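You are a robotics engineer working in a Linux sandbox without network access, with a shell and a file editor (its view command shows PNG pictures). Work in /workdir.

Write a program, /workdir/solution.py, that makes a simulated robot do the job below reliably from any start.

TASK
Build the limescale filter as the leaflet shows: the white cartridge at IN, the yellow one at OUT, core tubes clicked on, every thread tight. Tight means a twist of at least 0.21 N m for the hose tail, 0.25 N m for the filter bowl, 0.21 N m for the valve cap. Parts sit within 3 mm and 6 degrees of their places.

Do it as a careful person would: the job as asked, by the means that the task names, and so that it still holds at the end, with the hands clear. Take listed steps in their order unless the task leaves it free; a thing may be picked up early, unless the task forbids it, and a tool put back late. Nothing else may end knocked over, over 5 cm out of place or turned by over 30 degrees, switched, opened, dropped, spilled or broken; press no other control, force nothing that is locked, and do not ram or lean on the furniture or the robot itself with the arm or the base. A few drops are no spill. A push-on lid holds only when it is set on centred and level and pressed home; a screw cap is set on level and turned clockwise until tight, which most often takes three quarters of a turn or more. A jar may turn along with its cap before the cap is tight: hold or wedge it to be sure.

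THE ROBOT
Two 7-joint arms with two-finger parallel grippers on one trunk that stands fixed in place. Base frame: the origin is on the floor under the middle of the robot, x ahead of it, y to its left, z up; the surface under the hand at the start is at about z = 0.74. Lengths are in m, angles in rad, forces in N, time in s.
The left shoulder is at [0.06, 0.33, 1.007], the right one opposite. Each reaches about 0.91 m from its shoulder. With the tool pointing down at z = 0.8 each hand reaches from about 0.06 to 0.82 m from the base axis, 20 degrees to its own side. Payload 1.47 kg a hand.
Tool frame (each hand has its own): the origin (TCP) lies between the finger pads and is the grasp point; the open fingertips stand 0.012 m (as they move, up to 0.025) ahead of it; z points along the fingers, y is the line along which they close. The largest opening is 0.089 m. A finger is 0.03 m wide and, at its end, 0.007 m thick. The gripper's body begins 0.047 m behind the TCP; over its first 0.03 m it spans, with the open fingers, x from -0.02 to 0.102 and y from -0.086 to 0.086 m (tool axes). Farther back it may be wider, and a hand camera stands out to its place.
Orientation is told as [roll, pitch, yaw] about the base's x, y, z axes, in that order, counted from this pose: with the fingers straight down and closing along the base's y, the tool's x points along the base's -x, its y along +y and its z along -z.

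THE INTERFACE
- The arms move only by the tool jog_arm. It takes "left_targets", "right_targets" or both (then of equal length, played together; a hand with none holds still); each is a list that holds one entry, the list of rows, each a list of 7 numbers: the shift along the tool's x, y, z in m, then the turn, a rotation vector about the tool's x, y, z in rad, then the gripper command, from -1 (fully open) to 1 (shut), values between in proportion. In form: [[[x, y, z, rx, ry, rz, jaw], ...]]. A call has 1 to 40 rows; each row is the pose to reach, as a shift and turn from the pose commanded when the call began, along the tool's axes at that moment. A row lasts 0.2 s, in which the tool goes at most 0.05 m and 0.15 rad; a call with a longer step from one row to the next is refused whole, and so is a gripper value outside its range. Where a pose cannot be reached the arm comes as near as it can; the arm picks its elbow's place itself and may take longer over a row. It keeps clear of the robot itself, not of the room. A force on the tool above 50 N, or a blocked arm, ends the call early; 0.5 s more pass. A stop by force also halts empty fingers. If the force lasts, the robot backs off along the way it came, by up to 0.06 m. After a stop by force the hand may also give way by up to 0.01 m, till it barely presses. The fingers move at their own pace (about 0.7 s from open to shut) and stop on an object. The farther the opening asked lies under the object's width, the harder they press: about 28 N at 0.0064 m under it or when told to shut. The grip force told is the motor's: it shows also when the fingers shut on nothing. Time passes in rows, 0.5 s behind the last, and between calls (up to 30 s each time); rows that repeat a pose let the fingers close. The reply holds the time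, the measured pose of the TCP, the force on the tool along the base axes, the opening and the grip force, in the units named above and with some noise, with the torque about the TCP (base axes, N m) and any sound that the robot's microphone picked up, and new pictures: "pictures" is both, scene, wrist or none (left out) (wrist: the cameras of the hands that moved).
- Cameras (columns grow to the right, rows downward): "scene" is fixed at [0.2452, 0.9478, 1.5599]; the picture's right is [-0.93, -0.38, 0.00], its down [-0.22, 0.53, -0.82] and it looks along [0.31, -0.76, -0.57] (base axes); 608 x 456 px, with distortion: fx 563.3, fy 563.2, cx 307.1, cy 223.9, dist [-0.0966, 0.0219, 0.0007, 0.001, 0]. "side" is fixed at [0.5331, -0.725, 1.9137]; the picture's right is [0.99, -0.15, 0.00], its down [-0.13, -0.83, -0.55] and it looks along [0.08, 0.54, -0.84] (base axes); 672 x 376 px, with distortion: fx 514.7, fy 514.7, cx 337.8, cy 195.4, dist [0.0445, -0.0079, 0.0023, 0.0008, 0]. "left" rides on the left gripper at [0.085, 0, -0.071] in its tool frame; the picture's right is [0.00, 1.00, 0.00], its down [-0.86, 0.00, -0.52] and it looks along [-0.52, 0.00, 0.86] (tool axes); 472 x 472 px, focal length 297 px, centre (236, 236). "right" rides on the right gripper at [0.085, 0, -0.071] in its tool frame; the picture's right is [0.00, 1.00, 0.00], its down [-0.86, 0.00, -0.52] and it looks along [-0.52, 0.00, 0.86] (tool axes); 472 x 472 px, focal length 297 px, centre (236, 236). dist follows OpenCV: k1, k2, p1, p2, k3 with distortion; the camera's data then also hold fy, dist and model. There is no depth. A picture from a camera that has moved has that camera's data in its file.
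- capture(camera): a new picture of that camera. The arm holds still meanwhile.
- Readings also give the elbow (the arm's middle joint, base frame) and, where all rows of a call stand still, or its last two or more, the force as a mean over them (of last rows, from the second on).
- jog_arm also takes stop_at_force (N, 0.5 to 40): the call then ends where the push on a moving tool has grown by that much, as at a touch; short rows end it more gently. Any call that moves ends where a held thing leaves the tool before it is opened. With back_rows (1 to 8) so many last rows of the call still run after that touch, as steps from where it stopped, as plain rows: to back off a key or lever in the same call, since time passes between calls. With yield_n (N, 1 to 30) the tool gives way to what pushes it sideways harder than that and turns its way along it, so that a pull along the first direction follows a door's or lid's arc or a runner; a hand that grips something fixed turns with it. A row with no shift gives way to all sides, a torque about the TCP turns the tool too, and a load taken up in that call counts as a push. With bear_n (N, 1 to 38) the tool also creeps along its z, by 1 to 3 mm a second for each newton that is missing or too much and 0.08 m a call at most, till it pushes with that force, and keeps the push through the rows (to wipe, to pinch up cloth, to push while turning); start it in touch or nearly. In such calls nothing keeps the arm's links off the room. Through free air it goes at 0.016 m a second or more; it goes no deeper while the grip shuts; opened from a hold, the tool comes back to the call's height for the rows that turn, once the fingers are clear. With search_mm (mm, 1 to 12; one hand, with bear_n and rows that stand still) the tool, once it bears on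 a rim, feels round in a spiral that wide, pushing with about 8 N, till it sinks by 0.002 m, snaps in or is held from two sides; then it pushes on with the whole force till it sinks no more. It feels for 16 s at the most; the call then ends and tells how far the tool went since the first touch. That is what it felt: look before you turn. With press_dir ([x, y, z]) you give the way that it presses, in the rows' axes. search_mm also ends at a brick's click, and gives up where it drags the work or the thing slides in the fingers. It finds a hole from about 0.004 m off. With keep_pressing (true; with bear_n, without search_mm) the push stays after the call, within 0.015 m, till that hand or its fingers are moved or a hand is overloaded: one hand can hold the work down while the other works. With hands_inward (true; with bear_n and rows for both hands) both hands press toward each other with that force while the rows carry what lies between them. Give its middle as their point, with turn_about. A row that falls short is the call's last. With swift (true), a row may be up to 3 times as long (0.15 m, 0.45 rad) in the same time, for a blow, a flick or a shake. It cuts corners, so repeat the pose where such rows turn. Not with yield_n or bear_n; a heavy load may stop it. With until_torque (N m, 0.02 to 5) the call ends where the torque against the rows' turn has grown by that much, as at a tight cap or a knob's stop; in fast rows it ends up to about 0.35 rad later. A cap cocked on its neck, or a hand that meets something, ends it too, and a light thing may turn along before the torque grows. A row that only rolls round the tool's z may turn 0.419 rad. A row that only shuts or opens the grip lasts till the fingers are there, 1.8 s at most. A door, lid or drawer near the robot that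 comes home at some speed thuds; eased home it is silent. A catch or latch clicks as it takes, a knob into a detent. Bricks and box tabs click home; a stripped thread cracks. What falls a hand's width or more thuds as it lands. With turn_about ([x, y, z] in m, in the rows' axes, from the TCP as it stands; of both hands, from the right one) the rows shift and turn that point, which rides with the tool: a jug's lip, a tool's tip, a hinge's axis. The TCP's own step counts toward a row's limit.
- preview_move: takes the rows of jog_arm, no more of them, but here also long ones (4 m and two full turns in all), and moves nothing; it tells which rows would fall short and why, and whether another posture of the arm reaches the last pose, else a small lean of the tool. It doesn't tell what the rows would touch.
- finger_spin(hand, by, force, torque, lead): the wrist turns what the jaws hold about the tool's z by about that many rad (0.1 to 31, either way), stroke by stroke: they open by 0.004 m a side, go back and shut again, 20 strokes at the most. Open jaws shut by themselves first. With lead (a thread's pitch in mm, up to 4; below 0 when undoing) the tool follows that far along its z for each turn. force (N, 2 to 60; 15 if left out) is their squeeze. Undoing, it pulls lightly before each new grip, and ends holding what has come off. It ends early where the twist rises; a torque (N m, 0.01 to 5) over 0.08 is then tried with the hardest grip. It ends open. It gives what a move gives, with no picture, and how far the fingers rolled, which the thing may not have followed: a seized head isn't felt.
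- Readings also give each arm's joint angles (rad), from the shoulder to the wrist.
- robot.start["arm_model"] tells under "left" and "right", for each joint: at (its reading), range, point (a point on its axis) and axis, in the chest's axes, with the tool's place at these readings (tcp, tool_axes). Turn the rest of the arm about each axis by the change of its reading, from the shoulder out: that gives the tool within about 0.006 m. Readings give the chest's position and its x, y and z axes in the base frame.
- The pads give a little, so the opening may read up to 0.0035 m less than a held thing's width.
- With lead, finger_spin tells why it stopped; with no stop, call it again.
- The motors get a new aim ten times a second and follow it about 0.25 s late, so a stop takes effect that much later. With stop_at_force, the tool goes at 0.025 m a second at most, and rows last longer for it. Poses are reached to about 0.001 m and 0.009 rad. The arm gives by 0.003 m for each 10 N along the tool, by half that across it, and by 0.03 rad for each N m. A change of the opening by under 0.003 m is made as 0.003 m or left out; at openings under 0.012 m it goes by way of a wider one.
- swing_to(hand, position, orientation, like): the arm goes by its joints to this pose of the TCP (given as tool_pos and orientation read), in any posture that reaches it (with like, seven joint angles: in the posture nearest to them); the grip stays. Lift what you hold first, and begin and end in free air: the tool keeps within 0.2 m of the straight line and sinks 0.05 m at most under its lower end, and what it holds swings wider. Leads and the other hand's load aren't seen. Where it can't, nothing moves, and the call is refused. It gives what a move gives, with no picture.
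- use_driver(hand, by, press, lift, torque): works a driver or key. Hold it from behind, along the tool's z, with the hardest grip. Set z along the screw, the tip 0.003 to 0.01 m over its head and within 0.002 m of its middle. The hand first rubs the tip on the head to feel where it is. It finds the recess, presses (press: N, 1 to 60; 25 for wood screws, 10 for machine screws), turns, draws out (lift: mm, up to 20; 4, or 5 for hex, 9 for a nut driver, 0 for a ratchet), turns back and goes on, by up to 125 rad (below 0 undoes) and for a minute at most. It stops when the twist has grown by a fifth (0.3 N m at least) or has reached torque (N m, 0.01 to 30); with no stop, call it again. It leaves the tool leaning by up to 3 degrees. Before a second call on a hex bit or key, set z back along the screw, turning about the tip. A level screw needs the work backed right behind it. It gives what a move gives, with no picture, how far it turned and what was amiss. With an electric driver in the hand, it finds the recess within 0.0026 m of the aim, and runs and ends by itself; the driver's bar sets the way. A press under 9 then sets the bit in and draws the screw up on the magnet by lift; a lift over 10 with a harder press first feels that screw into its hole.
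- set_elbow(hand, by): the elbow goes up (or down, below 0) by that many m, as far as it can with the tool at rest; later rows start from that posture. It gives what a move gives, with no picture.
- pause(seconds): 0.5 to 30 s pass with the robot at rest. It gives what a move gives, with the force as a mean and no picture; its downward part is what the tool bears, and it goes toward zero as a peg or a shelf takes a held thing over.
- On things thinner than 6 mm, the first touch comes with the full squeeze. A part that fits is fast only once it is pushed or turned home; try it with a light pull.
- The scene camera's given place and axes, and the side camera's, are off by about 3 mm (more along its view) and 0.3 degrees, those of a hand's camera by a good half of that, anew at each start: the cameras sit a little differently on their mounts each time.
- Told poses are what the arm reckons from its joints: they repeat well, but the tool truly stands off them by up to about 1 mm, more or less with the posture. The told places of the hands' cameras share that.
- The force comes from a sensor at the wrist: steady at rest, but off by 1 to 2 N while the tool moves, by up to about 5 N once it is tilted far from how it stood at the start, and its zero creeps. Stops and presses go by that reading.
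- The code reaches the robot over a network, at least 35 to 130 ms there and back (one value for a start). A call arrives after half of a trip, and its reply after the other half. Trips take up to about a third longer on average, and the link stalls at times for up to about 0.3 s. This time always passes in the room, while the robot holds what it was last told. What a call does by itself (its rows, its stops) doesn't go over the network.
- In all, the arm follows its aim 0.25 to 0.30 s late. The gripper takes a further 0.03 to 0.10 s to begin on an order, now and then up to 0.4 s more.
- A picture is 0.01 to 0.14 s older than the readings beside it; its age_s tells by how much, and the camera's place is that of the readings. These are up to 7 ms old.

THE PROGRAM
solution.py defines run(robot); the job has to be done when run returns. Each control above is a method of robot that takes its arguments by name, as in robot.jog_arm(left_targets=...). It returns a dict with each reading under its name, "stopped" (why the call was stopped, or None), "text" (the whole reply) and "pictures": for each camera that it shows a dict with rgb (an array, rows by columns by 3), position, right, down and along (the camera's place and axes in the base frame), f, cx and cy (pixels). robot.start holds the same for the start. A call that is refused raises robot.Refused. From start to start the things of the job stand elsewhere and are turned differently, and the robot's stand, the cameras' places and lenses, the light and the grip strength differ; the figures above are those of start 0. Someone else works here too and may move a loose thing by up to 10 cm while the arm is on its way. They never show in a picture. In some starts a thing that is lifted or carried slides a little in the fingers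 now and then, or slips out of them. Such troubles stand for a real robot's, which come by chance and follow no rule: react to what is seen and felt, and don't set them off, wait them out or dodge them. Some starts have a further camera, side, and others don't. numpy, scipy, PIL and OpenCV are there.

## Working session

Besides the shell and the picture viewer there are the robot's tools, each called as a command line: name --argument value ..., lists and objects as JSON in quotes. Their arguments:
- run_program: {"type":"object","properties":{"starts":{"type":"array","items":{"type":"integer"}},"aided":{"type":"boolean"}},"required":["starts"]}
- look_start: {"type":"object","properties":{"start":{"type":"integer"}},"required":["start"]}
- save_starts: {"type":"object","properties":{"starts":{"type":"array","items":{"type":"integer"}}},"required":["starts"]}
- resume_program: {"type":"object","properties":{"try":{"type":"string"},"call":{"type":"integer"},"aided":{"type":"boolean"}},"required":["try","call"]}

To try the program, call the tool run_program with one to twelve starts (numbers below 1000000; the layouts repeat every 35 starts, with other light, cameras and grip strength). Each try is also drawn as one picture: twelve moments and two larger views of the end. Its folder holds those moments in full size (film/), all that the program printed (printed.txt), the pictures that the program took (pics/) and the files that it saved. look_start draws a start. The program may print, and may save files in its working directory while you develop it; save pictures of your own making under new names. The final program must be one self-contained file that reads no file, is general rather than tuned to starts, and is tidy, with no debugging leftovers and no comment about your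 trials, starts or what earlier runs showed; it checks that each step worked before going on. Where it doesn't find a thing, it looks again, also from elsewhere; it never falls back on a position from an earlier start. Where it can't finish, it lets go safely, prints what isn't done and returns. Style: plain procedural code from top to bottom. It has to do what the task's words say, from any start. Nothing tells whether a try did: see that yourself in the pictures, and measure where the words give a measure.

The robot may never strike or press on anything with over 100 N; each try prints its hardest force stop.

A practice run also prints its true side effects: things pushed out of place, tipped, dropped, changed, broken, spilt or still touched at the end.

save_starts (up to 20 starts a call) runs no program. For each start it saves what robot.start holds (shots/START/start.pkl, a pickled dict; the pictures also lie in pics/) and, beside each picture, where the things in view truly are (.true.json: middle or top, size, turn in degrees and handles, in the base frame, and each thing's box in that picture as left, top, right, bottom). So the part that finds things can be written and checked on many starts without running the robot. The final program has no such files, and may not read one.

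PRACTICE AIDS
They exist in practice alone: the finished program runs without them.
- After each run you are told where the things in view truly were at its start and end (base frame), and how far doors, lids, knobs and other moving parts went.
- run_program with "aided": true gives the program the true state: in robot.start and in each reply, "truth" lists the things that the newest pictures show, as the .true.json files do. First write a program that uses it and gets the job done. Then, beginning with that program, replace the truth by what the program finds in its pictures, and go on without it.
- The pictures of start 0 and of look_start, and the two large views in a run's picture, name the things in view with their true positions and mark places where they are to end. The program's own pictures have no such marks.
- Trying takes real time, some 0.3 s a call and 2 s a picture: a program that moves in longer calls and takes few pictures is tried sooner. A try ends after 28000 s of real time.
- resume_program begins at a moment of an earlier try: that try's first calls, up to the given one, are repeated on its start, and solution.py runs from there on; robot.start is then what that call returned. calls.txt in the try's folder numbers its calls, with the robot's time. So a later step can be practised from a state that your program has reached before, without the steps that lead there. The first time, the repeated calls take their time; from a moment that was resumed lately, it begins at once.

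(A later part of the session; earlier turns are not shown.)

```bash
cd /workdir; cat src/a_head.py
```

```text
"""Builds the limescale filter as its leaflet shows.

The hand cameras find the head and the parts by colour and outline. Parts that lie, lean or are out of
reach are first stood up on the bare table. Then each is set on the head in the leaflet's order, and
each step is checked by sight and by feel. Units are m, rad, N and N m, in the robot's base frame.
"""
from collections import namedtuple
from functools import cache
from itertools import product
from types import SimpleNamespace

import cv2
import numpy as np
from scipy import ndimage
from scipy.spatial.transform import Rotation

# ---------------------------------------------------------------- the work

TABLE, MAT, BLOCK = 0.740, 0.747, 0.781  # heights of the table, the mat and the head's top

# Each part as stacked cylinders: radius, bottom, top, colour. The first one is the easiest to see.
SHAPE = {
    'valve': [(0.0059, 0, 0.024, 'red')],
    'strainer': [(0.008, 0.018, 0.023, 'warm'), (0.0077, 0, 0.018, 'grey')],
    'cap': [(0.014, 0, 0.025, 'white')],
    'tail': [(0.0156, 0, 0.0244, 'warm'), (0.0059, 0.0244, 0.049, 'warm')],
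    'gasket': [(0.028, 0, 0.004, 'red')],
    'tube': [(0.007, 0, 0.075, 'white')],
    'white cartridge': [(0.0173, 0, 0.064, 'white')],
    'yellow cartridge': [(0.0173, 0, 0.064, 'warm')],
    'ring': [(0.020, 0, 0.012, 'green')],
    'bowl': [(0.026, 0.014, 0.079, 'glass'), (0.0275, 0, 0.014, 'blue')],
}
# The radius of the opening at the foot and at the top.
BORES = {'cap': (0.0105, 0), 'tail': (0.0128, 0.004), 'gasket': (0.02245, 0.02245), 'tube': (0.0035, 0),
         'white cartridge': (0.0073, 0.0073), 'yellow cartridge': (0.0073, 0.0073), 'ring': (0.00745, 0.00745)}
LENGTH = {kind: max(solid[2] for solid in shape) for kind, shape in SHAPE.items()}
RADIUS = {kind: max(solid[0] for solid in shape) for kind, shape in SHAPE.items()}

# The head's sockets, with x from IN to OUT: x, y, outer radius, inner radius, height of the rim.
SOCKET = {
    'IN port': (-0.1176, 0, 0.0124, 0.00824, 0.792),
    'OUT port': (0.1176, 0, 0.0124, 0.00824, 0.792),
    'valve port': (0, -0.0298, 0.01025, 0.00635, 0.792),
    'IN neck': (-0.0519, 0, 0.0218, 0.018, 0.7965),
    'OUT neck': (0.0519, 0, 0.0218, 0.018, 0.7965),
}
BLOCK_SIDES = (-0.137, 0.137, -0.0455, 0.0375)
PLATE_SIDES = (-0.145, 0.145, -0.058, 0.050)

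# How each part is fitted.
#   grip: the radius at which the pads hold it, and from where to where along it
#   tips: how high the fingertips are above its foot in the straight grip
#   gates: the heights at which its foot has to be lined up on the way down
#   stop, seat: the height of its foot where it first comes to rest, and in the end
#   rights_itself: the lean from which it safely drops onto its foot
Fitting = namedtuple('Fitting', 'grip tips gates stop seat rights_itself')
FITTING = {
    'valve': Fitting((0.0059, 0.001, 0.023), 0.014, [0.792], BLOCK, BLOCK, 0.21),
    'strainer': Fitting((0.008, 0.001, 0.023), 0.014, [0.792], BLOCK, BLOCK, 0.28),
    'cap': Fitting((0.014, 0.001, 0.024), 0.007, [0.805], 0.7875, 0.782, 0.35),
    'tail': Fitting((0.0156, 0.001, 0.024), 0.007, [0.804], 0.7875, 0.782, 0.42),
    'gasket': Fitting(None, 0.0007, [0.7965], 0.7958, BLOCK, 0),
    'tube': Fitting((0.007, 0.002, 0.073), 0.045, [0.7935], 0.7825, BLOCK, 0),
    'white cartridge': Fitting((0.0173, 0.002, 0.062), 0.036, [0.856], BLOCK, BLOCK, 0.07),
    'yellow cartridge': Fitting((0.0173, 0.002, 0.062), 0.036, [0.856], BLOCK, BLOCK, 0.07),
    'ring': Fitting((0.020, 0.001, 0.011), 0.002, [0.856], 0.845, 0.845, 0.35),
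    'bowl': Fitting((0.026, 0.018, 0.076), 0.045, [0.857, 0.7965], 0.794, 0.785, 0.14),
}

# Threads: the pitch in mm, and the twist that the task calls tight.
THREAD = {'cap': (1.8, 0.21), 'tail': (1.8, 0.21), 'bowl': (3.0, 0.25)}

# The leaflet's steps.
STEPS = [
    ('valve', 'valve port'), ('strainer', 'IN port'), ('strainer', 'OUT port'),
    ('cap', 'valve port'), ('tail', 'IN port'), ('tail', 'OUT port'),
    ('gasket', 'IN neck'), ('gasket', 'OUT neck'), ('tube', 'IN neck'), ('tube', 'OUT neck'),
    ('white cartridge', 'IN neck'), ('yellow cartridge', 'OUT neck'),
    ('ring', 'IN neck'), ('ring', 'OUT neck'), ('bowl', 'IN neck'), ('bowl', 'OUT neck'),
]

# ---------------------------------------------------------------- the robot

SIDE = {'left': 1, 'right': -1}
WIDEST = 0.089
UP = np.array([0.0, 0.0, 1.0])
FINGERS_DOWN = np.diag([-1.0, 1.0, -1.0])

# The top view in which things are searched for and the way is planned: corner, cell size, cells.
CORNER, CELL, GRID = np.array([0.2, -0.62]), 0.002, (380, 680)

# What the program knows: the robot's last reply, its cameras, and where things are.
now = SimpleNamespace()


class Trouble(Exception):
    """A step did not go as it should."""


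# ---------------------------------------------------------------- geometry


def unit(vector):
    return vector / (np.linalg.norm(vector, axis=-1, keepdims=True) + 1e-12)


def turn(rotation_vector):
    return cv2.Rodrigues(np.asarray(rotation_vector, float))[0]


def ramp(value, low, high):
    return np.clip((value - low) / (high - low), 0, 1)


def direction(yaw, tilt):
    return np.array([np.cos(yaw) * np.sin(tilt), np.sin(yaw) * np.sin(tilt), np.cos(tilt)])


def tilt_of(axis):
    return float(np.arccos(np.clip(axis[2], -1, 1)))


def across(axis):
    """Two unit vectors square to the axis and to each other; the first is level."""
    x, y, z = axis
    level = np.hypot(x, y)
    c, s = (x / level, y / level) if level > 1e-6 else (1.0, 0.0)
    return np.array([[-s, c, 0.0], [-z * c, -z * s, level]])


def spokes(count):
    angles = np.arange(count) * 2 * np.pi / count
    return np.column_stack([np.cos(angles), np.sin(angles)])


SPOKES = spokes(16)


def new_part(kind, middle, axis=UP):
    """A part by its middle and the direction from its foot to its top."""
    return SimpleNamespace(kind=kind, middle=np.array(middle, float), axis=unit(np.array(axis, float)))


def foot_of(part):
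    return part.middle - part.axis * LENGTH[part.kind] / 2


def rims(part):
    """The points of both rims of each of the part's cylinders."""
    around, foot = SPOKES @ across(part.axis), foot_of(part)
    return np.array([np.vstack([foot + low * part.axis + radius * around, foot + high * part.axis + radius * around])
                     for radius, low, high, _ in SHAPE[part.kind]])


def on_head(points, head):
    """Takes points from the head's own frame to the base frame. A head is x, y and yaw."""
    return np.asarray(points, float) @ turn(head[2] * UP).T + [head[0], head[1], 0]


def box(xs, ys, zs):
    return np.array(list(product(xs, ys, zs)), float)


def head_solids(head):
    """The head as convex solids, each a set of points."""
    solids = [box(PLATE_SIDES[:2], PLATE_SIDES[2:], [MAT, MAT + 0.002]),
              box(BLOCK_SIDES[:2], BLOCK_SIDES[2:], [MAT, BLOCK])]
    for x, y, radius, _, top in SOCKET.values():
        solids.append(np.array([[x + radius * c, y + radius * s, z] for c, s in SPOKES for z in (BLOCK, top)]))
    return [on_head(solid, head) for solid in solids]


def tip_length(gap):
    """How far the fingertips stand ahead of the TCP: they swing forward as they close."""
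    return np.sqrt(0.055 ** 2 - (gap / 2 - 0.009) ** 2) - 0.030


def finger_solids(gap):
    """Both fingers and their links in the tool frame, as convex solids."""
    tip, pad = tip_length(gap), gap / 2
    finger = np.vstack([box([-0.0145, 0.0145], [pad, pad + 0.007], [tip, tip - 0.040]),
                        box([-0.009, 0.009], [pad + 0.014], [tip - 0.010, tip - 0.040])])
    link = np.vstack([box([-0.014, 0.014], [pad, pad + 0.021], [tip - 0.038]),
                      box([-0.014, 0.014], [0.012, max(pad + 0.042, 0.062)], [-0.060])])
    return [solid * [1, side, 1] for solid in (finger, link) for side in (1, -1)]
```

```bash
cd /workdir; cat src/b_see.py
```

```text
# ---------------------------------------------------------------- pictures


def aim(view, error):
    """Sets the camera's place and axes from the told ones and the error of its mount."""
    eye, axes = view.told
    view.eye, view.axes = eye + axes @ error[:3], axes @ turn(error[3:])


def project(view, points):
    local = (points - view.eye) @ view.axes
    return view.centre + view.focal * local[..., :2] / np.maximum(local[..., 2:], 0.005)


def fill(image, pixels, value):
    """Paints the convex hull of these pixel positions."""
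    corners = np.round(np.clip(pixels, -3000, 3000) * 8).astype(np.int32)
    cv2.fillConvexPoly(image, cv2.convexHull(corners), value, cv2.LINE_8, 3)


def covered(view, solids, margin):
    """The pixels that these solids cover, and those within the margin."""
    image = np.zeros(view.image.shape[:2], np.uint8)
    for solid in solids:
        if ((solid - view.eye) @ view.axes[:, 2]).max() > 0.01:
            fill(image, project(view, solid), 1)
    return cv2.dilate(image, np.ones((2 * margin + 1,) * 2, np.uint8)) > 0


def colours(rgb, hand, clear):
    """For each colour of the job, how much each pixel has it, from 0 to 1."""
    image = cv2.GaussianBlur(rgb.astype(np.float32) / 255, (0, 0), 0.8)
    red, green, blue = cv2.split(image)
    table = (green > 1.03 * red) & (green > 1.1 * blue) & (green < 1.5 * blue) & (green > 0.25)
    if table.sum() > 15000:
        seen = np.median(image[table][::20], axis=0)
        now.balance[hand] = (np.array([0.78, 1.0, 0.81]) * seen[1] / seen).astype(np.float32)
    image = image * (1 + (now.balance[hand] - 1) * ramp(green, 1.0, 0.6)[..., None]) + 0.02  # highlights stay white
    hue, saturation, value = cv2.split(cv2.cvtColor(image, cv2.COLOR_RGB2HSV))
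    hue = (hue + 40) % 360 - 40

    def hued(low, high, soft):
        return ramp(hue, low - soft, low + soft) * ramp(hue, high + soft, high - soft)

    leafy = hued(85, 165, 10) * ramp(saturation, 0.08, 0.15)
    plain = ramp(saturation, 0.36, 0.24) * (1 - leafy)
    # Brightness counts against that of the mat nearby; the table is about twice as bright.
    least = image.min(axis=2)
    level, ground = (least / (1 + 0.8 * leafy))[4::8, 4::8], (clear & (saturation < 0.35))[4::8, 4::8]
    level = np.where(ground, level, np.percentile(level[ground], 40) if ground.any() else 0.3)
    level = cv2.blur(ndimage.percentile_filter(level, 35, 15).astype(np.float32), (5, 5))
    gain = least / cv2.resize(np.clip(level, 0.17, 0.42), least.shape[::-1])
    lit = value * (cv2.blur(leafy, (121, 121)) + 0.1) / (cv2.blur(leafy * value, (121, 121)) + 0.05)
    tint = {
        'red': hued(-22, 14, 4) * ramp(saturation, 0.3, 0.5) * ramp(value, 0.08, 0.14),
        'warm': hued(16, 66, 5) * ramp(saturation, 0.22, 0.42) * ramp(value, 0.08, 0.14),
        'green': leafy * np.maximum(ramp(saturation, 0.27, 0.36) * ramp(lit, 0.7, 0.9), ramp(lit, 1.15, 1.3)),
        'blue': hued(200, 245, 6) * ramp(saturation, 0.38, 0.52),
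        'glass': np.maximum(hued(170, 240, 10) * ramp(saturation, 0.07, 0.14), 0.6 * plain * ramp(gain, 1.5, 2)),
        'white': plain * ramp(gain, 1.15, 1.7),
        'grey': plain * np.maximum(ramp(gain, 1.1, 1.4), ramp(cv2.blur(leafy, (31, 31)), 0.2, 0.4)),
        'mat': plain * ramp(gain, 1.6, 1.3),
        'table': leafy,
        'any': np.ones_like(gain),
    }
    return {name: np.asarray(share, np.float32) for name, share in tint.items()}


def make_view(hand, picture, position, rotation, gap):
    """A hand camera's picture with its geometry, its colours and the pixels that the fingers leave clear."""
    left, _, right = np.linalg.svd(np.column_stack([picture['right'], picture['down'], picture['along']]))
    view = SimpleNamespace(hand=hand, told=(np.array(picture['position']), left @ right), focal=picture['f'],
                           centre=np.array([picture['cx'], picture['cy']]) - 0.5,
                           image=cv2.GaussianBlur(picture['rgb'].astype(np.float32), (0, 0), 0.6))
    aim(view, now.mount_error[hand])
    view.clear = ~covered(view, [position + solid @ rotation.T for solid in finger_solids(gap)], 3)
    view.clear[-22:] = False
    view.tint = colours(picture['rgb'], hand, view.clear)
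    view.free = view.clear.astype(np.float32)
    return view


def hide(views, solids):
    """Leaves out of the views what these solids cover."""
    for view in views:
        view.free = (view.clear & ~covered(view, solids, 2)).astype(np.float32)


def from_above(views, colour, height):
    """The share of the views that show the colour at each cell of the grid at this height."""
    total, count = np.zeros(GRID, np.float32), np.zeros(GRID, np.float32)
    for view in views:
        lens = np.array([[view.focal, 0, view.centre[0]], [0, view.focal, view.centre[1]], [0, 0, 1]])
        plane = np.column_stack([[0, CELL, 0], [CELL, 0, 0], np.append(CORNER, height) - view.eye])
        for target, image in (total, view.tint[colour] * view.free), (count, view.free):
            target += cv2.warpPerspective(image, lens @ view.axes.T @ plane, GRID[::-1],
                                          flags=cv2.INTER_LINEAR | cv2.WARP_INVERSE_MAP)
    return total / np.maximum(count, 0.5)


def cells_of(points):
    """Row and column of the grid under each point."""
    cells = np.round((np.asarray(points)[..., :2] - CORNER) / CELL).astype(int)
    return np.clip(cells[..., 0], 0, GRID[0] - 1), np.clip(cells[..., 1], 0, GRID[1] - 1)


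def fill_grid(grid, points, value):
    fill(grid, ((points[:, :2] - CORNER) / CELL)[:, ::-1], value)


def disc(radius):
    size = int(round(radius / CELL))
    return cv2.getStructuringElement(cv2.MORPH_ELLIPSE, (2 * size + 1,) * 2)


def climb(score, start, steps, halvings):
    """Pattern search for the values with the best score."""
    best, steps = np.array(start, float), np.array(steps, float)
    top = score(best)
    for _ in range(halvings):
        for _ in range(6):
            before = top
            for index, sign in product(np.flatnonzero(steps), (1, -1)):
                trial = best.copy()
                trial[index] += sign * steps[index]
                value = score(trial)
                if value > top:
                    best, top = trial, value
            if top < before + 0.003:
                break
        steps = steps / 2
    return best, top


# ---------------------------------------------------------------- fitting outlines to edges


def nearest_edges(view, pixels, normals, reach):
    """Along each normal, the offset in pixels of the likeliest edge, and how clear it is."""
    offsets = np.arange(-reach - 1, reach + 1.01, 0.5)
    spots = (pixels[:, None] + offsets[:, None] * normals[:, None]).astype(np.float32)
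    profile = cv2.remap(view.image, spots[..., 0], spots[..., 1], cv2.INTER_CUBIC, borderMode=cv2.BORDER_REPLICATE)
    slope, offsets = np.linalg.norm(profile[:, 2:] - profile[:, :-2], axis=2), offsets[2:-2]
    before, here, after = slope[:, :-2], slope[:, 1:-1], slope[:, 2:]
    merit = ((here >= before) & (here >= after)) * np.minimum(here, 60) * np.exp(-0.85 * (offsets / reach) ** 2)
    best = np.arange(len(pixels)), merit.argmax(axis=1)
    shift = 0.5 * (before - after)[best] / np.minimum((before - 2 * here + after)[best], -1e-6)
    return offsets[best[1]] + 0.5 * np.clip(shift, -1, 1), ramp(here[best], 3, 23) * (merit[best] > 0)


def is_free(view, pixels):
    rows, columns = view.free.shape
    column, row = np.round(np.clip(pixels, 0, [columns - 1, rows - 1])).astype(int).T
    return (view.free[row, column] > 0) & (pixels > 3).all(axis=1) & (pixels < [columns - 4, rows - 4]).all(axis=1)


def fit_edges(views, outline, spread, reaches):
    """The changes, each about as likely as its spread, that lay an outline on the pictures' edges.

    outline(changes, view) gives pixels, pixels a little further along the outline, and their weights.
    Also returns the share of the outline in view that has an edge on it.
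    """
    changes, spread = np.zeros(len(spread)), np.array(spread, float)
    for reach in reaches:
        gaps, slopes, weights, expected = [], [], [], 1e-6
        for view in views:
            pixels, further, weight = outline(changes, view)
            weight = weight * is_free(view, pixels)
            used = weight > 0
            if not used.any():
                continue
            normals = unit(further - pixels)[used, ::-1] * [1, -1]
            gap, clearness = nearest_edges(view, pixels[used], normals, reach)
            moves = [(outline(changes + step, view)[0] - pixels)[used] for step in np.diag(spread * 1e-3)]
            slopes.append((np.array(moves) * normals).sum(axis=2).T / 1e-3)
            gaps.append(gap)
            weights.append(weight[used] * clearness)
            expected += weight.sum()
        if not gaps:
            return changes, 0.0
        gaps, slopes, weights = np.concatenate(gaps), np.vstack(slopes), np.concatenate(weights)
        step = np.zeros(len(spread))
        for _ in range(6):
            trust = weights / (1 + ((slopes @ step - gaps) / (0.25 * reach + 0.1)) ** 2)
            step = np.linalg.solve((slopes.T * trust) @ slopes + np.eye(len(spread)),
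                                   (slopes.T * trust) @ gaps - changes / spread)
        changes = changes + step * spread
    return changes, float(weights[np.abs(slopes @ step - gaps) < 0.8].sum() / expected)


@cache
def circle(centre, radius, count=32):
    """Points of a level circle and its direction at each."""
    around = np.column_stack([spokes(count), np.zeros(count)])
    return np.array(centre) + radius * around, around[:, [1, 0, 2]] * [-1, 1, 0]


def line(start, end, count):
    start, end = np.array(start), np.array(end)
    return start + np.linspace(0.08, 0.92, count)[:, None] * (end - start), np.tile(unit(end - start), (count, 1))


def part_outline(part, view):
    """The part's rims and sides in the picture, with no weight where the part itself hides them."""
    foot, shape = foot_of(part), SHAPE[part.kind]
    height = (view.eye - foot) @ part.axis
    toward = view.eye - foot - height * part.axis
    distance = np.linalg.norm(toward) + 1e-9
    frame = np.array([toward / distance, np.cross(part.axis, toward / distance), part.axis])
    pieces = []
    for radius, low, high, _ in shape:
        chamfer = min(0.0005, (high - low) / 8)
        x = min(radius / distance, 1) * radius
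        y = np.sqrt(radius ** 2 - x ** 2)
        pieces += [circle((0, 0, z), radius) for z in (low + chamfer, high - chamfer)]
        pieces += [line([x, side * y, low], [x, side * y, high], int((high - low) / 0.002) + 1) for side in (1, -1)]
    pieces += [circle((0, 0, z), bore) for z, bore in zip((0, LENGTH[part.kind]), BORES.get(part.kind, ())) if bore]
    points, along = (np.vstack(column) for column in zip(*pieces))
    rays, seen = np.array([distance, 0, height]) - points, np.ones(len(points))
    for radius, low, high, _ in shape:
        a, b = (rays[:, :2] ** 2).sum(axis=1) + 1e-12, (points[:, :2] * rays[:, :2]).sum(axis=1)
        square = b * b - a * ((points[:, :2] ** 2).sum(axis=1) - (radius - 2e-4) ** 2)
        root = np.sqrt(np.maximum(square, 0))
        ends = (np.array([[low + 6e-4], [high - 6e-4]]) - points[:, 2]) / (rays[:, 2] + 1e-12)
        enter = np.maximum(np.maximum((-b - root) / a, ends.min(axis=0)), 0)
        seen[(square > 0) & (enter < np.minimum((root - b) / a, ends.max(axis=0)))] = 0
    points = foot + points @ frame
    return project(view, points), project(view, points + 1e-4 * along @ frame), seen


def fit_part(part, views, shift_spread, tilt_spread, reaches=(4, 3, 2, 1.5), frame=np.eye(3)):
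    """The part, shifted and turned along the frame's axes onto the pictures' edges, and the share that fits."""
    def moved(changes):
        return new_part(part.kind, part.middle + frame @ changes[:3], turn(frame @ changes[3:]) @ part.axis)

    changes, share = fit_edges(views, lambda changes, view: part_outline(moved(changes), view),
                               [*shift_spread, *tilt_spread], reaches)
    return moved(changes), share


# ---------------------------------------------------------------- finding the head


def head_edges():
    """The head's rims and top edges in its own frame: points and directions."""
    pieces = []
    for name, (x, y, outer, inner, top) in SOCKET.items():
        pieces += [circle((x, y, top), outer), circle((x, y, top), inner)]
        if 'neck' in name:
            pieces.append(circle((x, y, 0.791), 0.00316, 12))
    x0, x1, y0, y1 = BLOCK_SIDES
    corners = [[x0, y0], [x1, y0], [x1, y1], [x0, y1], [x0, y0]]
    for start, end, count in zip(corners, corners[1:], (30, 10, 30, 10)):
        pieces.append(line([*start, BLOCK - 0.0024], [*end, BLOCK - 0.0024], count))
    return [np.vstack(column) for column in zip(*pieces)]


HEAD_POINTS, HEAD_ALONG = head_edges()


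def head_outline(head, view):
    return (project(view, on_head(HEAD_POINTS, head)), project(view, on_head(HEAD_POINTS + 1e-4 * HEAD_ALONG, head)),
            np.ones(len(HEAD_POINTS)))


def fit_head(head, views, spread=0.002, reaches=(4, 3, 2, 1.5)):
    """The head laid on the pictures' edges, and the share of its outline that fits."""
    changes, share = fit_edges(views, lambda changes, view: head_outline(head + changes, view),
                               [spread, spread, 6 * spread], reaches)
    return head + changes, share


def fit_mount(head, views):
    """Learns from views of the head how one hand's camera sits on its mount; returns the head."""
    def outline(changes, view):
        aim(view, changes[3:])
        return head_outline(head + changes[:3], view)

    changes, share = fit_edges(views, outline, [0.003, 0.003, 0.02] + [0.002] * 3 + [0.003] * 3,
                               (8, 6, 5, 4, 3, 3, 2, 2, 1.5))
    for view in views:
        now.mount_error[view.hand] = changes[3:]
        aim(view, changes[3:])
    return head + changes[:3], share


def search_head(views):
    """The blue block with brass ports; the valve port, off its middle line, tells IN from OUT."""
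    hide(views, [])
    blue, brass = from_above(views, 'blue', BLOCK), from_above(views, 'warm', 0.790)
    brass = cv2.blur(brass, (9, 9))
    x0, x1, y0, y1 = BLOCK_SIDES
    inside = box(np.linspace(x0 + 0.004, x1 - 0.004, 24), np.linspace(y0 + 0.004, y1 - 0.004, 8), [0])
    outside = np.vstack([box(np.linspace(x0, x1, 24), [y0 - 0.02, y1 + 0.02], [0]),
                         box([x0 - 0.015, x1 + 0.015], np.linspace(y0, y1, 8), [0])])
    ports = [[x, y, 0] for name, (x, y, *_) in SOCKET.items() if 'port' in name]

    def score(head):
        return (blue[cells_of(on_head(inside, head))].mean() - blue[cells_of(on_head(outside, head))].mean()
                + brass[cells_of(on_head(ports, head))].mean())

    mass = cv2.GaussianBlur(blue, (0, 0), 0.05 / CELL)
    middle = CORNER + CELL * np.array(np.unravel_index(mass.argmax(), GRID))
    found = [climb(score, [*middle, yaw], [0.016, 0.016, 0.16], 5) for yaw in np.arange(12) * np.pi / 6]
    head, value = max(found, key=lambda result: result[1])
    return head if value > 0.6 else None


# ---------------------------------------------------------------- finding the parts


def to_patch(view, middle, points):
    """Where points show in a patch of the picture around the middle, in mm at the middle's distance."""
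    return (project(view, points) - project(view, middle)) * ((middle - view.eye) @ view.axes[:, 2]) / view.focal * 1000


def patch(view, middle, half, image):
    """The part of an image that lies within so many mm around the middle."""
    scale = view.focal / max((middle - view.eye) @ view.axes[:, 2], 0.01) / 1000
    corner = project(view, middle) - scale * half
    return cv2.warpAffine(image, np.array([[scale, 0, corner[0]], [0, scale, corner[1]]]), (2 * half + 1,) * 2,
                          flags=cv2.INTER_LINEAR | cv2.WARP_INVERSE_MAP)


def patch_size(kind):
    return int(1150 * np.hypot(RADIUS[kind], LENGTH[kind] / 2)) + 6


def stencils(part, view):
    """In a patch around the part: the pixels of each of its cylinders, and a band around them all."""
    shape, half, foot = SHAPE[part.kind], patch_size(part.kind), foot_of(part)
    label, height = np.zeros((2 * half + 1,) * 2, np.uint8), (view.eye - foot) @ part.axis
    pixels = to_patch(view, part.middle, rims(part)) + half
    for index in sorted(range(len(shape)), key=lambda i: -abs(shape[i][1] + shape[i][2] - 2 * height)):
        fill(label, pixels[index], index + 1)
    bore = BORES.get(part.kind, (0, 0))[int(height > 0)]
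    if bore and not 0 < height < LENGTH[part.kind]:
        hole = foot + part.axis * LENGTH[part.kind] * (height > 0) + bore * SPOKES @ across(part.axis)
        fill(label, to_patch(view, part.middle, hole) + half, 0 if part.kind == 'gasket' else 9)
    band = (cv2.dilate(label, np.ones((9, 9), np.uint8)) > 0) & (label == 0)
    return [(label == index + 1).astype(np.float32) for index in range(len(shape))], band.astype(np.float32)


def likeness(part, views):
    """How well the part's colours fill its outline and stop there (1 at best), and in how many views."""
    half, total, count = patch_size(part.kind), 0.0, 0.0
    for view in views:
        insides, band = stencils(part, view)
        free, value, weights = patch(view, part.middle, half, view.free), 0.0, 1e-6
        for inside, (_, _, _, colour) in zip(insides, SHAPE[part.kind]):
            tint = patch(view, part.middle, half, view.tint[colour]) * free
            area = np.vdot(inside, free)
            weight = area ** 0.5 * (0.5 if colour == 'grey' else 1)
            value += weight * (np.vdot(inside, tint) / (area + 1) - np.vdot(band, tint) / (np.vdot(band, free) + 1))
            weights += weight
        share = (np.vdot(sum(insides), free) / (sum(insides).sum() + 1)) ** 2
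        total, count = total + share * value / weights, count + share
    return float(total / (count + 0.05)), float(count)


def views_of(part, views, count):
    """The nearest views that show the part."""
    nearest = sorted(views, key=lambda view: np.linalg.norm(view.eye - part.middle))
    return [view for view in nearest if is_free(view, project(view, rims(part)[0])).mean() > 0.6][:count]


def scan(poses, views, span):
    """Each pose shifted by up to span mm on the level to where it explains the most; the best come first."""
    kind, middle = poses[0].kind, poses[0].middle
    shifts = box(*[np.arange(-span, span + 1, 1 + span // 15) / 1000] * 2, [0])
    half, play = patch_size(kind), int(1.3 * span) + 16
    colours_of_kind = [solid[3] for solid in SHAPE[kind]]
    scores = np.zeros((len(poses), len(shifts)))
    for view in views:
        evidence = {colour: patch(view, middle, half + play, (view.tint[colour] - 0.4) * view.free)
                    for colour in colours_of_kind}
        for score, part in zip(scores, poses):
            insides, band = stencils(part, view)
            band *= 600 * RADIUS[kind] * LENGTH[kind] * 1000 / (band.sum() + 1) / len(insides)
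            match = sum(cv2.matchTemplate(evidence[colour], inside - band, cv2.TM_CCORR) * (0.4 if colour == 'grey' else 1)
                        for inside, colour in zip(insides, colours_of_kind))
            spots = (to_patch(view, middle, part.middle + shifts) + play).astype(np.float32)
            score += cv2.remap(match, spots[None], None, cv2.INTER_LINEAR, borderMode=cv2.BORDER_REPLICATE)[0]
    order = np.argsort(-scores.max(axis=1))
    return [new_part(kind, poses[i].middle + shifts[scores[i].argmax()], poses[i].axis) for i in order]


def floor_at(point):
    return float(now.floor[cells_of(point)])


def resting(kind, place, axis):
    """A part that rests at this place in this attitude."""
    part = new_part(kind, [place[0], place[1], 0], axis)
    points = rims(part).reshape(-1, 3)
    part.middle[2] = (now.floor[cells_of(points)] - points[:, 2]).max()
    if kind == 'gasket' and abs(floor_at(place) - MAT) < 0.001:
        part.middle[2] += 0.008  # it lies on two sticks
    return part


def attitudes(kind):
    """The directions in which a part's axis may come to rest."""
    if kind in ('gasket', 'ring'):
        return [UP]
    ends = len(SHAPE[kind])
    tilts = [np.pi / 2] + [1.92] * (kind == 'tail')
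    return [UP, -UP][:ends] + [direction(yaw, tilt) for yaw in np.arange(8 * ends) * np.pi / 8 for tilt in tilts]


def seeds(kind, views, count):
    """Places where the views agree on the kind's first colour over about its width."""
    radius, low, high, colour = SHAPE[kind][0]
    outer = disc(radius + 0.008).astype(np.float32)
    distance = CELL * np.hypot(*(np.indices(outer.shape) - len(outer) // 2))
    inner = ((distance <= radius) & (distance >= (kind == 'gasket') * 0.022)).astype(np.float32)
    kernel = inner / inner.sum() - 1.2 * (outer - inner) / (outer - inner).sum()

    def response(height):
        return cv2.filter2D(from_above(views, colour, MAT - 0.004 + height) ** 1.5, -1, kernel)

    standing = response(0.014) if kind == 'gasket' else (response(0.8 * low + 0.2 * high) + response(high)) / 2
    fit = np.maximum(standing, response(min(radius, high))) * now.area
    peaks = np.argwhere((fit == cv2.dilate(fit, disc(0.022))) & (fit > 0.04))
    return [CORNER + CELL * peak for peak in sorted(peaks, key=lambda peak: -fit[tuple(peak)])[:count]]


def sharpen(part, views):
    """The part fitted to the edges, and its merit by colour and edges together."""
    uneven = np.ptp(now.floor[cells_of(part.middle + 1.3 * (rims(part) - part.middle))]) > 0.001
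    tilt = 0.1 if 0.7 < tilt_of(part.axis) < 2.5 or (uneven and part.kind == 'ring') else 0.002
    part, share = fit_part(part, views, [0.002, 0.002, 0.001 if uneven else 0.0002], [tilt] * 3)
    return part, likeness(part, views)[0] + 0.5 * share


def best_pose(kind, place, views, span):
    """The likeliest pose of such a part within span mm of the place, and its merit."""
    views = views_of(resting(kind, place, UP), views, 5)
    poses = scan([resting(kind, place, axis) for axis in attitudes(kind)], views, span)[:4]
    if max(likeness(part, views)[0] for part in poses) < 0.15:
        return poses[0], 0.0
    poses = scan([resting(kind, part.middle, part.axis) for part in poses], views, 6)[:3]
    fitted = [sharpen(part, views) for part in poses]
    return max(zip(fitted, (0.08, 0.03, 0)), key=lambda guess: guess[0][1] + guess[1])[0]


def overlap(one, other):
    """Whether two parts would take up the same room."""
    spines = [part.middle + np.linspace(-0.4, 0.4, 7)[:, None] * LENGTH[part.kind] * part.axis for part in (one, other)]
    distance = np.linalg.norm(spines[0][:, None] - spines[1], axis=2).min()
    return distance < max(RADIUS[one.kind], RADIUS[other.kind]) + 0.003


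def solids_of(parts):
    return [solid for part in parts for solid in rims(part)]


def search_parts(kinds, views, known):
    """Finds parts of the listed kinds, other than the known ones; the clear ones then make way for the rest."""
    missing, found = list(kinds), []
    for enough, count in (0.95, 2), (0.8, 4), (0.6, 8):
        hide(views, head_solids(now.head) + solids_of(known + found))
        candidates = [best_pose(kind, place, views, 28) for kind in sorted(set(missing))
                      for place in seeds(kind, views, count * missing.count(kind))]
        for part, merit in sorted(candidates, key=lambda guess: -guess[1]):
            if merit > enough and part.kind in missing and not any(overlap(part, other) for other in known + found):
                missing.remove(part.kind)
                found.append(part)
                part.value = merit
        now.candidates += candidates
    return found


def map_ground(views, solids):
    """Maps the bare table, the floor's height, where parts may be, and how high other things may rise."""
    hide(views, solids)
    table, mat = from_above(views, 'table', TABLE), from_above(views, 'mat', MAT)
    now.bare = cv2.morphologyEx((table > 0.4).astype(np.uint8), cv2.MORPH_OPEN, disc(0.006))
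    top, board = np.zeros(GRID, np.uint8), np.zeros(GRID, np.uint8)
    fill(top, cv2.findNonZero(now.bare)[:, 0], 1)
    labels, _ = ndimage.label(cv2.morphologyEx(top * (mat > 0.5), cv2.MORPH_OPEN, disc(0.004)))
    dark = labels == np.bincount(labels[labels > 0]).argmax()
    fill(board, cv2.boxPoints(cv2.minAreaRect(cv2.findNonZero(dark.astype(np.uint8)))), 1)
    board = cv2.dilate(board, disc(0.004))
    now.floor = np.where(board, MAT, TABLE)
    now.bare[board > 0] = 0
    ground = board | now.bare
    now.area = cv2.erode(top, disc(0.012)) * cv2.morphologyEx(ground, cv2.MORPH_CLOSE, disc(0.07))
    other = top * (1 - ground) * (from_above(views, 'any', TABLE) > 0.5)
    other = cv2.dilate(cv2.morphologyEx(other, cv2.MORPH_OPEN, disc(0.024)), disc(0.016)) * other
    now.clutter = 2.5 * CELL * ndimage.distance_transform_edt(1 - ground) * other
```

```bash
cd /workdir; cat src/c_move.py src/d_plan.py
```

```text
# ---------------------------------------------------------------- moving the arms


def command(name, **arguments):
    try:
        now.reply = getattr(now.robot, name)(**arguments)
    except now.robot.Refused as refusal:
        raise Trouble(f'{name} was refused: {refusal}') from refusal
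    return now.reply


def reading(hand, name):
    return np.array(now.reply[f'{hand}_{name}'], float)


def pose(hand):
    """The TCP's place and the tool's axes."""
    return reading(hand, 'tool_pos'), Rotation.from_euler('xyz', reading(hand, 'orientation')).as_matrix() @ FINGERS_DOWN


def shoulder(hand):
    return np.array([0.06, 0.33 * SIDE[hand], 1.007])


def bearing(hand, point):
    """The direction from the shoulder to the point, seen from above."""
    offset = point - shoulder(hand)
    return np.arctan2(offset[..., 1], offset[..., 0])


def tool_axes(yaw, lean=(0, 0)):
    """The tool with its fingers down, turned by yaw and then leant about a level axis."""
    return turn([*lean, 0]) @ turn(yaw * UP) @ FINGERS_DOWN


def yaw_and_lean(axes):
    lean = unit(np.cross(axes[:, 2], UP)) * tilt_of(-axes[:, 2])
    level = turn(-lean) @ axes @ FINGERS_DOWN
    return np.arctan2(level[1, 0], level[0, 0]), lean[:2]


def winding(hand, point, yaw):
    """How far the last joint is wound from its stop, where the camera faces the shoulder."""
    return (SIDE[hand] * (yaw - bearing(hand, point))) % (2 * np.pi)


def wound(hand, point, amount):
    """The upright tool at this point with its last joint wound by that much."""
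    return np.array(point, float), tool_axes(bearing(hand, np.array(point)) + SIDE[hand] * amount)


def wrist(hand, points, axes):
    """Where the forearm ends when the TCP is at these points."""
    flange = points - 0.247 * axes[:, 2]
    back = (shoulder(hand) - flange) * [1, 1, 0]
    return flange + 0.076 * unit(back - (back @ axes[:, 2])[..., None] * axes[:, 2])


def spare_reach(hand, points, axes=FINGERS_DOWN):
    return 0.649 - np.linalg.norm(wrist(hand, points, axes) - shoulder(hand), axis=-1)


def rows_for(hand, poses):
    """The poses as shifts and turns from the tool's present pose, with the gripper's command."""
    point, axes = pose(hand)
    jaw = float(np.clip(1 - 2 * now.opening[hand] / WIDEST, -1, 1))
    return [[*map(float, axes.T @ (to_point - point)), *map(float, Rotation.from_matrix(axes.T @ to_axes).as_rotvec()), jaw]
            for to_point, to_axes in poses]


def jog(rows, **options):
    """Plays each hand's rows; tells whether the call was stopped early."""
    stopped = command('jog_arm', **{f'{hand}_targets': [rows[hand]] for hand in rows}, **options)['stopped']
    if stopped and 'left the tool' in stopped:
        raise Trouble('the part slipped out of the fingers')
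    return bool(stopped)


def between(start, goal, step=0.04, angle=0.125):
    """Poses on the straight line to the goal, a row apart."""
    rotation = Rotation.from_matrix(goal[1] @ start[1].T).as_rotvec()
    count = int(max(np.linalg.norm(goal[0] - start[0]) / step, np.linalg.norm(rotation) / angle)) + 1
    return [(start[0] + share * (goal[0] - start[0]), turn(share * rotation) @ start[1])
            for share in np.arange(1, count + 1) / count]


def follow(paths):
    """Takes each hand along its poses through free air."""
    for first in range(0, max(map(len, paths.values())), 22):
        last = min(first + 22, max(map(len, paths.values())))
        pieces = {hand: [path[min(row, len(path) - 1)] for row in range(first, last)] for hand, path in paths.items()}
        if jog({hand: rows_for(hand, piece) for hand, piece in pieces.items()}):
            raise Trouble(f'the arm was stopped: {now.reply["stopped"]}')
        for hand, piece in pieces.items():
            if np.abs(rows_for(hand, piece[-1:])[0][:6] / np.repeat([0.006, 0.04], 3)).max() > 1:
                raise Trouble(f'the {hand} hand did not get where it was sent')


def shift(hand, offset, step=0.04):
    point, axes = pose(hand)
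    follow({hand: between((point, axes), (point + offset, axes), step)})


def feel(hand, offset, force):
    """Moves slowly by the offset; tells whether something stopped the hand."""
    point, axes = pose(hand)
    step = max(0.003, np.linalg.norm(offset) / 20)
    return jog({hand: rows_for(hand, between((point, axes), (point + offset, axes), step))}, stop_at_force=force)


def stay(hand, rows, **options):
    return jog({hand: rows_for(hand, [pose(hand)] * rows)}, **options)


def set_opening(hand, opening):
    """Moves the fingers; returns the gap that they come to."""
    now.opening[hand] = min(opening, WIDEST)
    stay(hand, 2)
    return float(reading(hand, 'finger_gap'))


def look(hand):
    picture = now.robot.capture(camera=hand)['pictures'][hand]
    return make_view(hand, picture, *pose(hand), float(reading(hand, 'finger_gap')))


# ---------------------------------------------------------------- keeping clear


@cache
def hand_points(gap):
    """Points of the hand in the tool frame and the room that each needs under it; the fingertips come first."""
    tip, pad, wide = tip_length(gap), gap / 2, [-0.0145, 0, 0.0145]
    finger = np.vstack([box(wide, [pad, pad + 0.007], [tip]), box([-0.009, 0.009], [pad + 0.014], [tip - 0.010])])
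    link = np.vstack([box(wide[::2], [pad, pad + 0.014], [tip - 0.022]), box(wide, [pad, pad + 0.021], [tip - 0.038]),
                      box(wide[::2], [pad + 0.031], [-0.040]), box(wide, [max(pad + 0.042, 0.062)], [-0.060])])
    sides = np.linspace(-0.053, 0.053, 6)
    body = [box([-0.022, 0, 0.022], sides, [-0.047]), box([-0.031, 0.031], sides, [-0.1]),
            box([-0.0375, 0.0375], sides, [-0.125, -0.15]), box([-0.058, -0.04], [-0.025, 0, 0.025], [-0.075, -0.115]),
            box([0.072, 0.088, 0.104], [-0.016, 0, 0.016], [-0.06]), box([0.106], [-0.016, 0.016], [-0.078, -0.095])]
    body += [np.column_stack([0.042 * spokes(10), np.full(10, -back)]) for back in (0.18, 0.21, 0.24, 0.27, 0.3)]
    points = np.vstack([finger, finger * [1, -1, 1], link, link * [1, -1, 1], *body])
    return points, np.where(np.arange(len(points)) < 2 * len(finger), 0.0012, 0.005)


def seated(kind, socket):
    """The part as it sits when it is fitted."""
    x, y, *_ = SOCKET[socket]
    return new_part(kind, on_head([x, y, FITTING[kind].seat + LENGTH[kind] / 2], now.head))


def surroundings(but=None):
    """The solids of the head and of all parts except one."""
    parts = [part for part in now.loose if part is not but] + [seated(*step) for step in now.fitted]
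    return head_solids(now.head) + solids_of(parts)


def height_map(but=None):
    """How high things rise over each cell of the grid."""
    heights = (now.floor + now.clutter).astype(np.float32)
    for solid in surroundings(but):
        top = np.zeros(GRID, np.float32)
        fill_grid(top, solid, float(solid[:, 2].max()))
        heights = np.maximum(heights, top)
    return heights


def clearance(heights, hand, points, axes, gap, load=None):
    """For the tool at each of these points: the least height of hand, wrist and load over what is below."""
    local, room = hand_points(round(gap, 3))
    if load is not None:
        local, room = np.vstack([local, load]), np.append(room, np.zeros(len(load)))
    body = points[..., None, :] + local @ axes.T
    joint = wrist(hand, points, axes)[..., None, :]
    forearm = joint + unit(shoulder(hand) - joint) * np.linspace(-0.03, 0.12, 6)[:, None]
    forearm = np.concatenate([forearm + offset for offset in box([-0.025, 0.025], [-0.025, 0.025], [-0.045])], axis=-2)
    return np.minimum((body[..., 2] - room - heights[cells_of(body)]).min(axis=-1),
                      (forearm[..., 2] - heights[cells_of(forearm)]).min(axis=-1))


def way(hand, start, goal):
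    """Poses up, across and down to the goal, no higher than needed, without winding the wrist past its stop."""
    (yaw, lean), (goal_yaw, goal_lean) = yaw_and_lean(start[1]), yaw_and_lean(goal[1])
    amount = winding(hand, start[0], yaw)
    amount += 2 * np.pi * np.round((reading(hand, 'joint angles')[6] + np.pi - amount) / (2 * np.pi))
    yaw, goal_yaw = (bearing(hand, point) + SIDE[hand] * value
                     for point, value in ((start[0], amount), (goal[0], winding(hand, goal[0], goal_yaw))))
    count = int(max(np.linalg.norm(goal[0] - start[0]) / 0.038,
                    np.hypot(goal_yaw - yaw, np.linalg.norm(goal_lean - lean)) / 0.115)) + 1
    poses = [(start[0] + share * (goal[0] - start[0]),
              tool_axes(yaw + share * (goal_yaw - yaw), lean + share * (goal_lean - lean)))
             for share in np.linspace(0, 1, 4 * count + 1)]
    heights = cv2.dilate(height_map(), disc(0.012))
    load = None if now.held[hand] is None else rims(now.held[hand]).reshape(-1, 3)
    gaps = float(reading(hand, 'finger_gap')), now.opening[hand] if load is None else 0.02
    needed = np.array([point[2] + max(0, 0.012 - min(clearance(heights, hand, point, axes, gap, load) for gap in gaps))
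                       for point, axes in poses])
    needed = ndimage.maximum_filter1d(needed, 9, mode='nearest')[::4]
    needed = np.minimum(np.maximum.accumulate(needed), np.maximum.accumulate(needed[::-1])[::-1])
    corners = [start] + [(np.append(point[:2], z), axes) for (point, axes), z in zip(poses[::4], needed)] + [goal]
    return [step for before, after in zip(corners, corners[1:]) for step in between(before, after, 0.045, 0.14)
            if np.abs(after[0] - before[0]).max() + np.abs(after[1] - before[1]).max() > 1e-4] or [goal]


def parking(hand):
    return wound(hand, [0.32, 0.47 * SIDE[hand], 1.0], 1.0)


def make_way_for(hand):
    """Parks the other hand at its side."""
    for other in set(SIDE) - {hand}:
        if np.linalg.norm(pose(other)[0] - parking(other)[0]) > 0.02:
            follow({other: way(other, pose(other), parking(other))})


def travel(hand, goal):
    make_way_for(hand)
    follow({hand: way(hand, pose(hand), goal)})


def reachable(hand, goals):
    """Asks the arm whether it gets to the first pose by the usual way, and from there to the others."""
    path = way(hand, pose(hand), goals[0])
    poses = path[::-(len(path) // 14 + 1)][::-1] + goals[1:]
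    make_way_for(hand)
    try:
        answer = now.robot.preview_move(**{f'{hand}_targets': [rows_for(hand, poses)]})
    except now.robot.Refused:
        return False
    return 'fall short' not in answer['text']


# ---------------------------------------------------------------- choosing grips and places


def grip_width(kind):
    return 0.0108 if kind == 'gasket' else 2 * FITTING[kind].grip[0]


def open_width(kind):
    return grip_width(kind) + (0.012 if kind == 'gasket' else 0.016)


def up_in_tool(slant):
    """A direction in the tool frame that slants from the fingers' line toward the camera."""
    return np.array([np.sin(slant), 0, -np.cos(slant)])


def ways_down(part):
    """How a part held like this (tool frame) can be set down, the best first.

    Each is a merit, the tool's slant, and how far the hand then stays above the part's lowest point.
    """
    slant = np.arctan2(part.axis[0], -part.axis[2])
    local, room = hand_points(round(open_width(part.kind), 3))
    options = [(3 - 4 * left, slant - np.sign(slant) * left)
               for left in np.arange(0, min(FITTING[part.kind].rights_itself, abs(slant)) + 1e-6, 0.07)]
    options.append((0, slant - np.copysign(np.pi / 2, slant)))
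    return [(merit - 0.3 * abs(lean), lean,
             (local @ up_in_tool(lean) - room).min() - (rims(part) @ up_in_tool(lean)).min())
            for merit, lean in options if -1.06 < -lean < 1.06]


@cache
def holds(kind, straight):
    """Ways to hold a part, by its slant in the fingers: its axis, its middles (tool frame) and their merits."""
    tip = tip_length(grip_width(kind))
    usual = np.array([0, 0, tip + FITTING[kind].tips - LENGTH[kind] / 2])
    if kind == 'gasket':
        return [(-UP, usual + box([0], [-0.0226, 0.0226], [0]), np.full(2, 3.0))]
    if straight:
        return [(-UP, usual[None], np.array([3.0]))]
    _, low, high = FITTING[kind].grip
    found = []
    for slant in np.radians(np.arange(-172.5, 180.1, 7.5)):
        axis, middles = up_in_tool(slant), box(np.arange(-0.04, 0.0401, 0.0015), [0], np.arange(-0.05, 0.04, 0.0015) + tip)
        spine = middles[:, None] + (np.linspace(low, high, 31)[:, None] - LENGTH[kind] / 2) * axis
        on_pad = (np.abs(spine[..., 0]) < 0.0135) & (spine[..., 2] < tip - 0.001) & (spine[..., 2] > tip - 0.033)
        contact = on_pad.mean(axis=1) * (high - low)
        centred = new_part(kind, [0, 0, 0], axis)
        merits = np.full(len(middles), -np.inf)
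        for merit, lean, room in ways_down(centred):
            merits = np.maximum(merits, np.where(room - middles @ up_in_tool(lean) > 0.0005, merit, -np.inf))
        depth = np.minimum(tip - spine[..., 2], 0.0145 - np.abs(spine[..., 0])).max(axis=1)
        merits += 1.5 * ramp(contact / min(high - low, 0.022), 0, 0.8) + ramp(depth, 0, 0.007) - 8 * np.linalg.norm(middles - [0, 0, tip - 0.012], axis=1)
        good = (contact > min(0.3 * (high - low), 0.012)) & (middles[:, 2] + rims(centred)[..., 2].min() > -0.03)
        good &= np.isfinite(merits)
        if good.any():
            order = np.flatnonzero(good)[np.argsort(-merits[good])]
            found.append((axis, middles[order], merits[order]))
    return found


def ease_of(hand, points, axes, gap, maps, lift):
    """How well the hand does at these points for room, reach and winding: 0 at best, minus infinity if not at all."""
    tight, roomy = maps
    reach = np.minimum(spare_reach(hand, points, axes), spare_reach(hand, points + lift * UP, axes))
    amount = np.abs(winding(hand, points, yaw_and_lean(axes)[0]) - np.pi)
    possible = (clearance(tight, hand, points, axes, gap) > 0) & (reach > 0.003) & (amount < 2.55)
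    crowding = sum(clearance(heights, hand, points, axes, gap) < 0 for heights in roomy)
    return np.where(possible, -0.4 * crowding - ramp(reach, 0.03, 0) - 0.6 * ramp(amount, 2.0, 2.6)
                    - ramp(reach, 0.3, 0.45), -np.inf)


def clearance_maps(but=None):
    """Height maps widened by the least margin, and by more comfortable ones."""
    heights = height_map(but)
    return cv2.dilate(heights, disc(0.002)), [cv2.dilate(heights, disc(margin)) for margin in (0.006, 0.012, 0.02)]


def approach(part, axes):
    """The offset from a grip to where the fingers are clear above the part, square to their closing line."""
    heading = unit(UP - axes[2, 1] * axes[:, 1])
    return heading * (np.ptp(rims(part) @ heading) * 0.65 + 0.025)


def grips(part, hands, straight):
    """Ways for these hands to take the part, the best first: merit, hand, pose, and the part in the tool frame."""
    maps, gap, found = clearance_maps(part), open_width(part.kind), []
    if part.kind == 'gasket':
        maps = maps[0] - 0.001, [heights - 0.001 for heights in maps[1]]
    tips = hand_points(round(gap, 3))[0][:16]
    closings = spokes(32) @ across(part.axis)
    for (axis, middles, merits), closing in product(holds(part.kind, straight), closings[np.abs(closings[:, 2]) < 0.6]):
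        axes = (np.column_stack([part.axis, closing, np.cross(part.axis, closing)])
                @ np.array([axis, [0, 1, 0], np.cross(axis, [0, 1, 0])]))
        lean = tilt_of(-axes[:, 2])
        if lean > 1.06:
            continue
        points = part.middle - middles @ axes.T
        ends = points[:, None] + tips @ axes.T
        free = np.flatnonzero((ends[..., 2] - maps[0][cells_of(ends)]).min(axis=1) > 0.0012)
        chosen = free[np.unique(np.geomspace(1, len(free), 10).astype(int)) - 1] if len(free) else free
        for hand in hands if len(chosen) else ():
            back = approach(part, axes)
            merit = merits[chosen] + ease_of(hand, points[chosen], axes, gap, maps, back[2] + 0.025)
            for share in 0.3, 0.6, 1:
                merit[clearance(maps[0], hand, points[chosen] + share * back, axes, gap) < 0] = -np.inf
            best = merit.argmax()
            if np.isfinite(merit[best]):
                found.append((merit[best] - 0.5 * lean - 2 * abs(closing[2]), hand, (points[chosen[best]], axes),
                              new_part(part.kind, middles[chosen[best]], axis)))
    return sorted(found, key=lambda grip: -grip[0])


def hands_for(kind, socket, head, spare=0.004):
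    """The hands that reach the socket with this part from straight above."""
    return [hand for hand in SIDE if reach_to(hand, kind, socket, head) > spare]


def reach_to(hand, kind, socket, head):
    x, y, *_ = SOCKET[socket]
    fitting = FITTING[kind]
    return spare_reach(hand, on_head([x, y, max(fitting.gates[0], 0.82) + fitting.tips + 0.045], head))


def places(hand, users):
    """Where and how the held part can be set down on the bare table for one of the users, the best first."""
    held, maps = now.held[hand], clearance_maps()
    _, lean, _ = max(ways_down(held), key=lambda option: option[0] + 1000 * min(option[2], 0))
    up = up_in_tool(lean)
    standing = up @ held.axis > 0.7
    room = ndimage.distance_transform_edt((now.bare > 0) & (maps[0] < TABLE + 0.001)) * CELL
    room = room[::8, ::8] - (RADIUS[held.kind] if standing else np.hypot(RADIUS[held.kind], LENGTH[held.kind] / 2))
    spots = CORNER + 8 * CELL * np.argwhere(room > 0.012)
    spots = np.column_stack([spots, np.full(len(spots), TABLE + held.middle @ up - (rims(held) @ up).min())])
    above = spots + 0.12 * UP
    merits = (2 * ramp(room[room > 0.012], 0.01, 0.055) - 2 * ramp(spots[:, 0], 0.40, 0.32)
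              + 0.5 * (np.minimum(*[spare_reach(user, above) for user in SIDE]) > 0.02)
              + 5 * (np.max([spare_reach(user, above) for user in users], axis=0) > 0.02)
              - np.linalg.norm(spots - pose(hand)[0], axis=1))
    found = []
    for yaw in np.arange(16) * np.pi / 8:
        axes = tool_axes(yaw) @ turn([0, lean, 0])
        points = spots - axes @ held.middle
        merit = merits + ease_of(hand, points + 0.001 * UP, axes, open_width(held.kind), maps, 0.06)
        if not standing:  # across the arm's line it is easiest to take up again
            merit -= 1.5 * np.abs(unit(spots - shoulder(hand)) @ axes @ held.axis)
        found += [(merit[best], (points[best], axes)) for best in np.argsort(-merit)[:2] if np.isfinite(merit[best])]
    return [goal for _, goal in sorted(found, key=lambda place: -place[0])]


def poses_over(hand, kind, socket):
    """Poses of the hand that hold the part straight in its seat, the best first."""
    held, part, maps = now.held[hand], seated(kind, socket), clearance_maps()
    if kind == 'gasket':
        part.middle[2] = SOCKET[socket][4] + 0.005
    found = []
    for yaw in np.arange(32) * np.pi / 16:
        axes = tool_axes(yaw)
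        point = part.middle - axes @ held.middle
        lift = max(FITTING[kind].gates[0] - foot_of(part)[2], 0) + 0.02
        merit = ease_of(hand, point + 0.001 * UP, axes, grip_width(kind) + 0.01, maps, lift)
        roll = abs(winding(hand, point, yaw) - np.pi - reading(hand, 'joint angles')[6])
        found += [(merit - 0.05 * roll, (point, axes))] * bool(np.isfinite(merit))
    return [goal for _, goal in sorted(found, key=lambda place: -place[0])]
```

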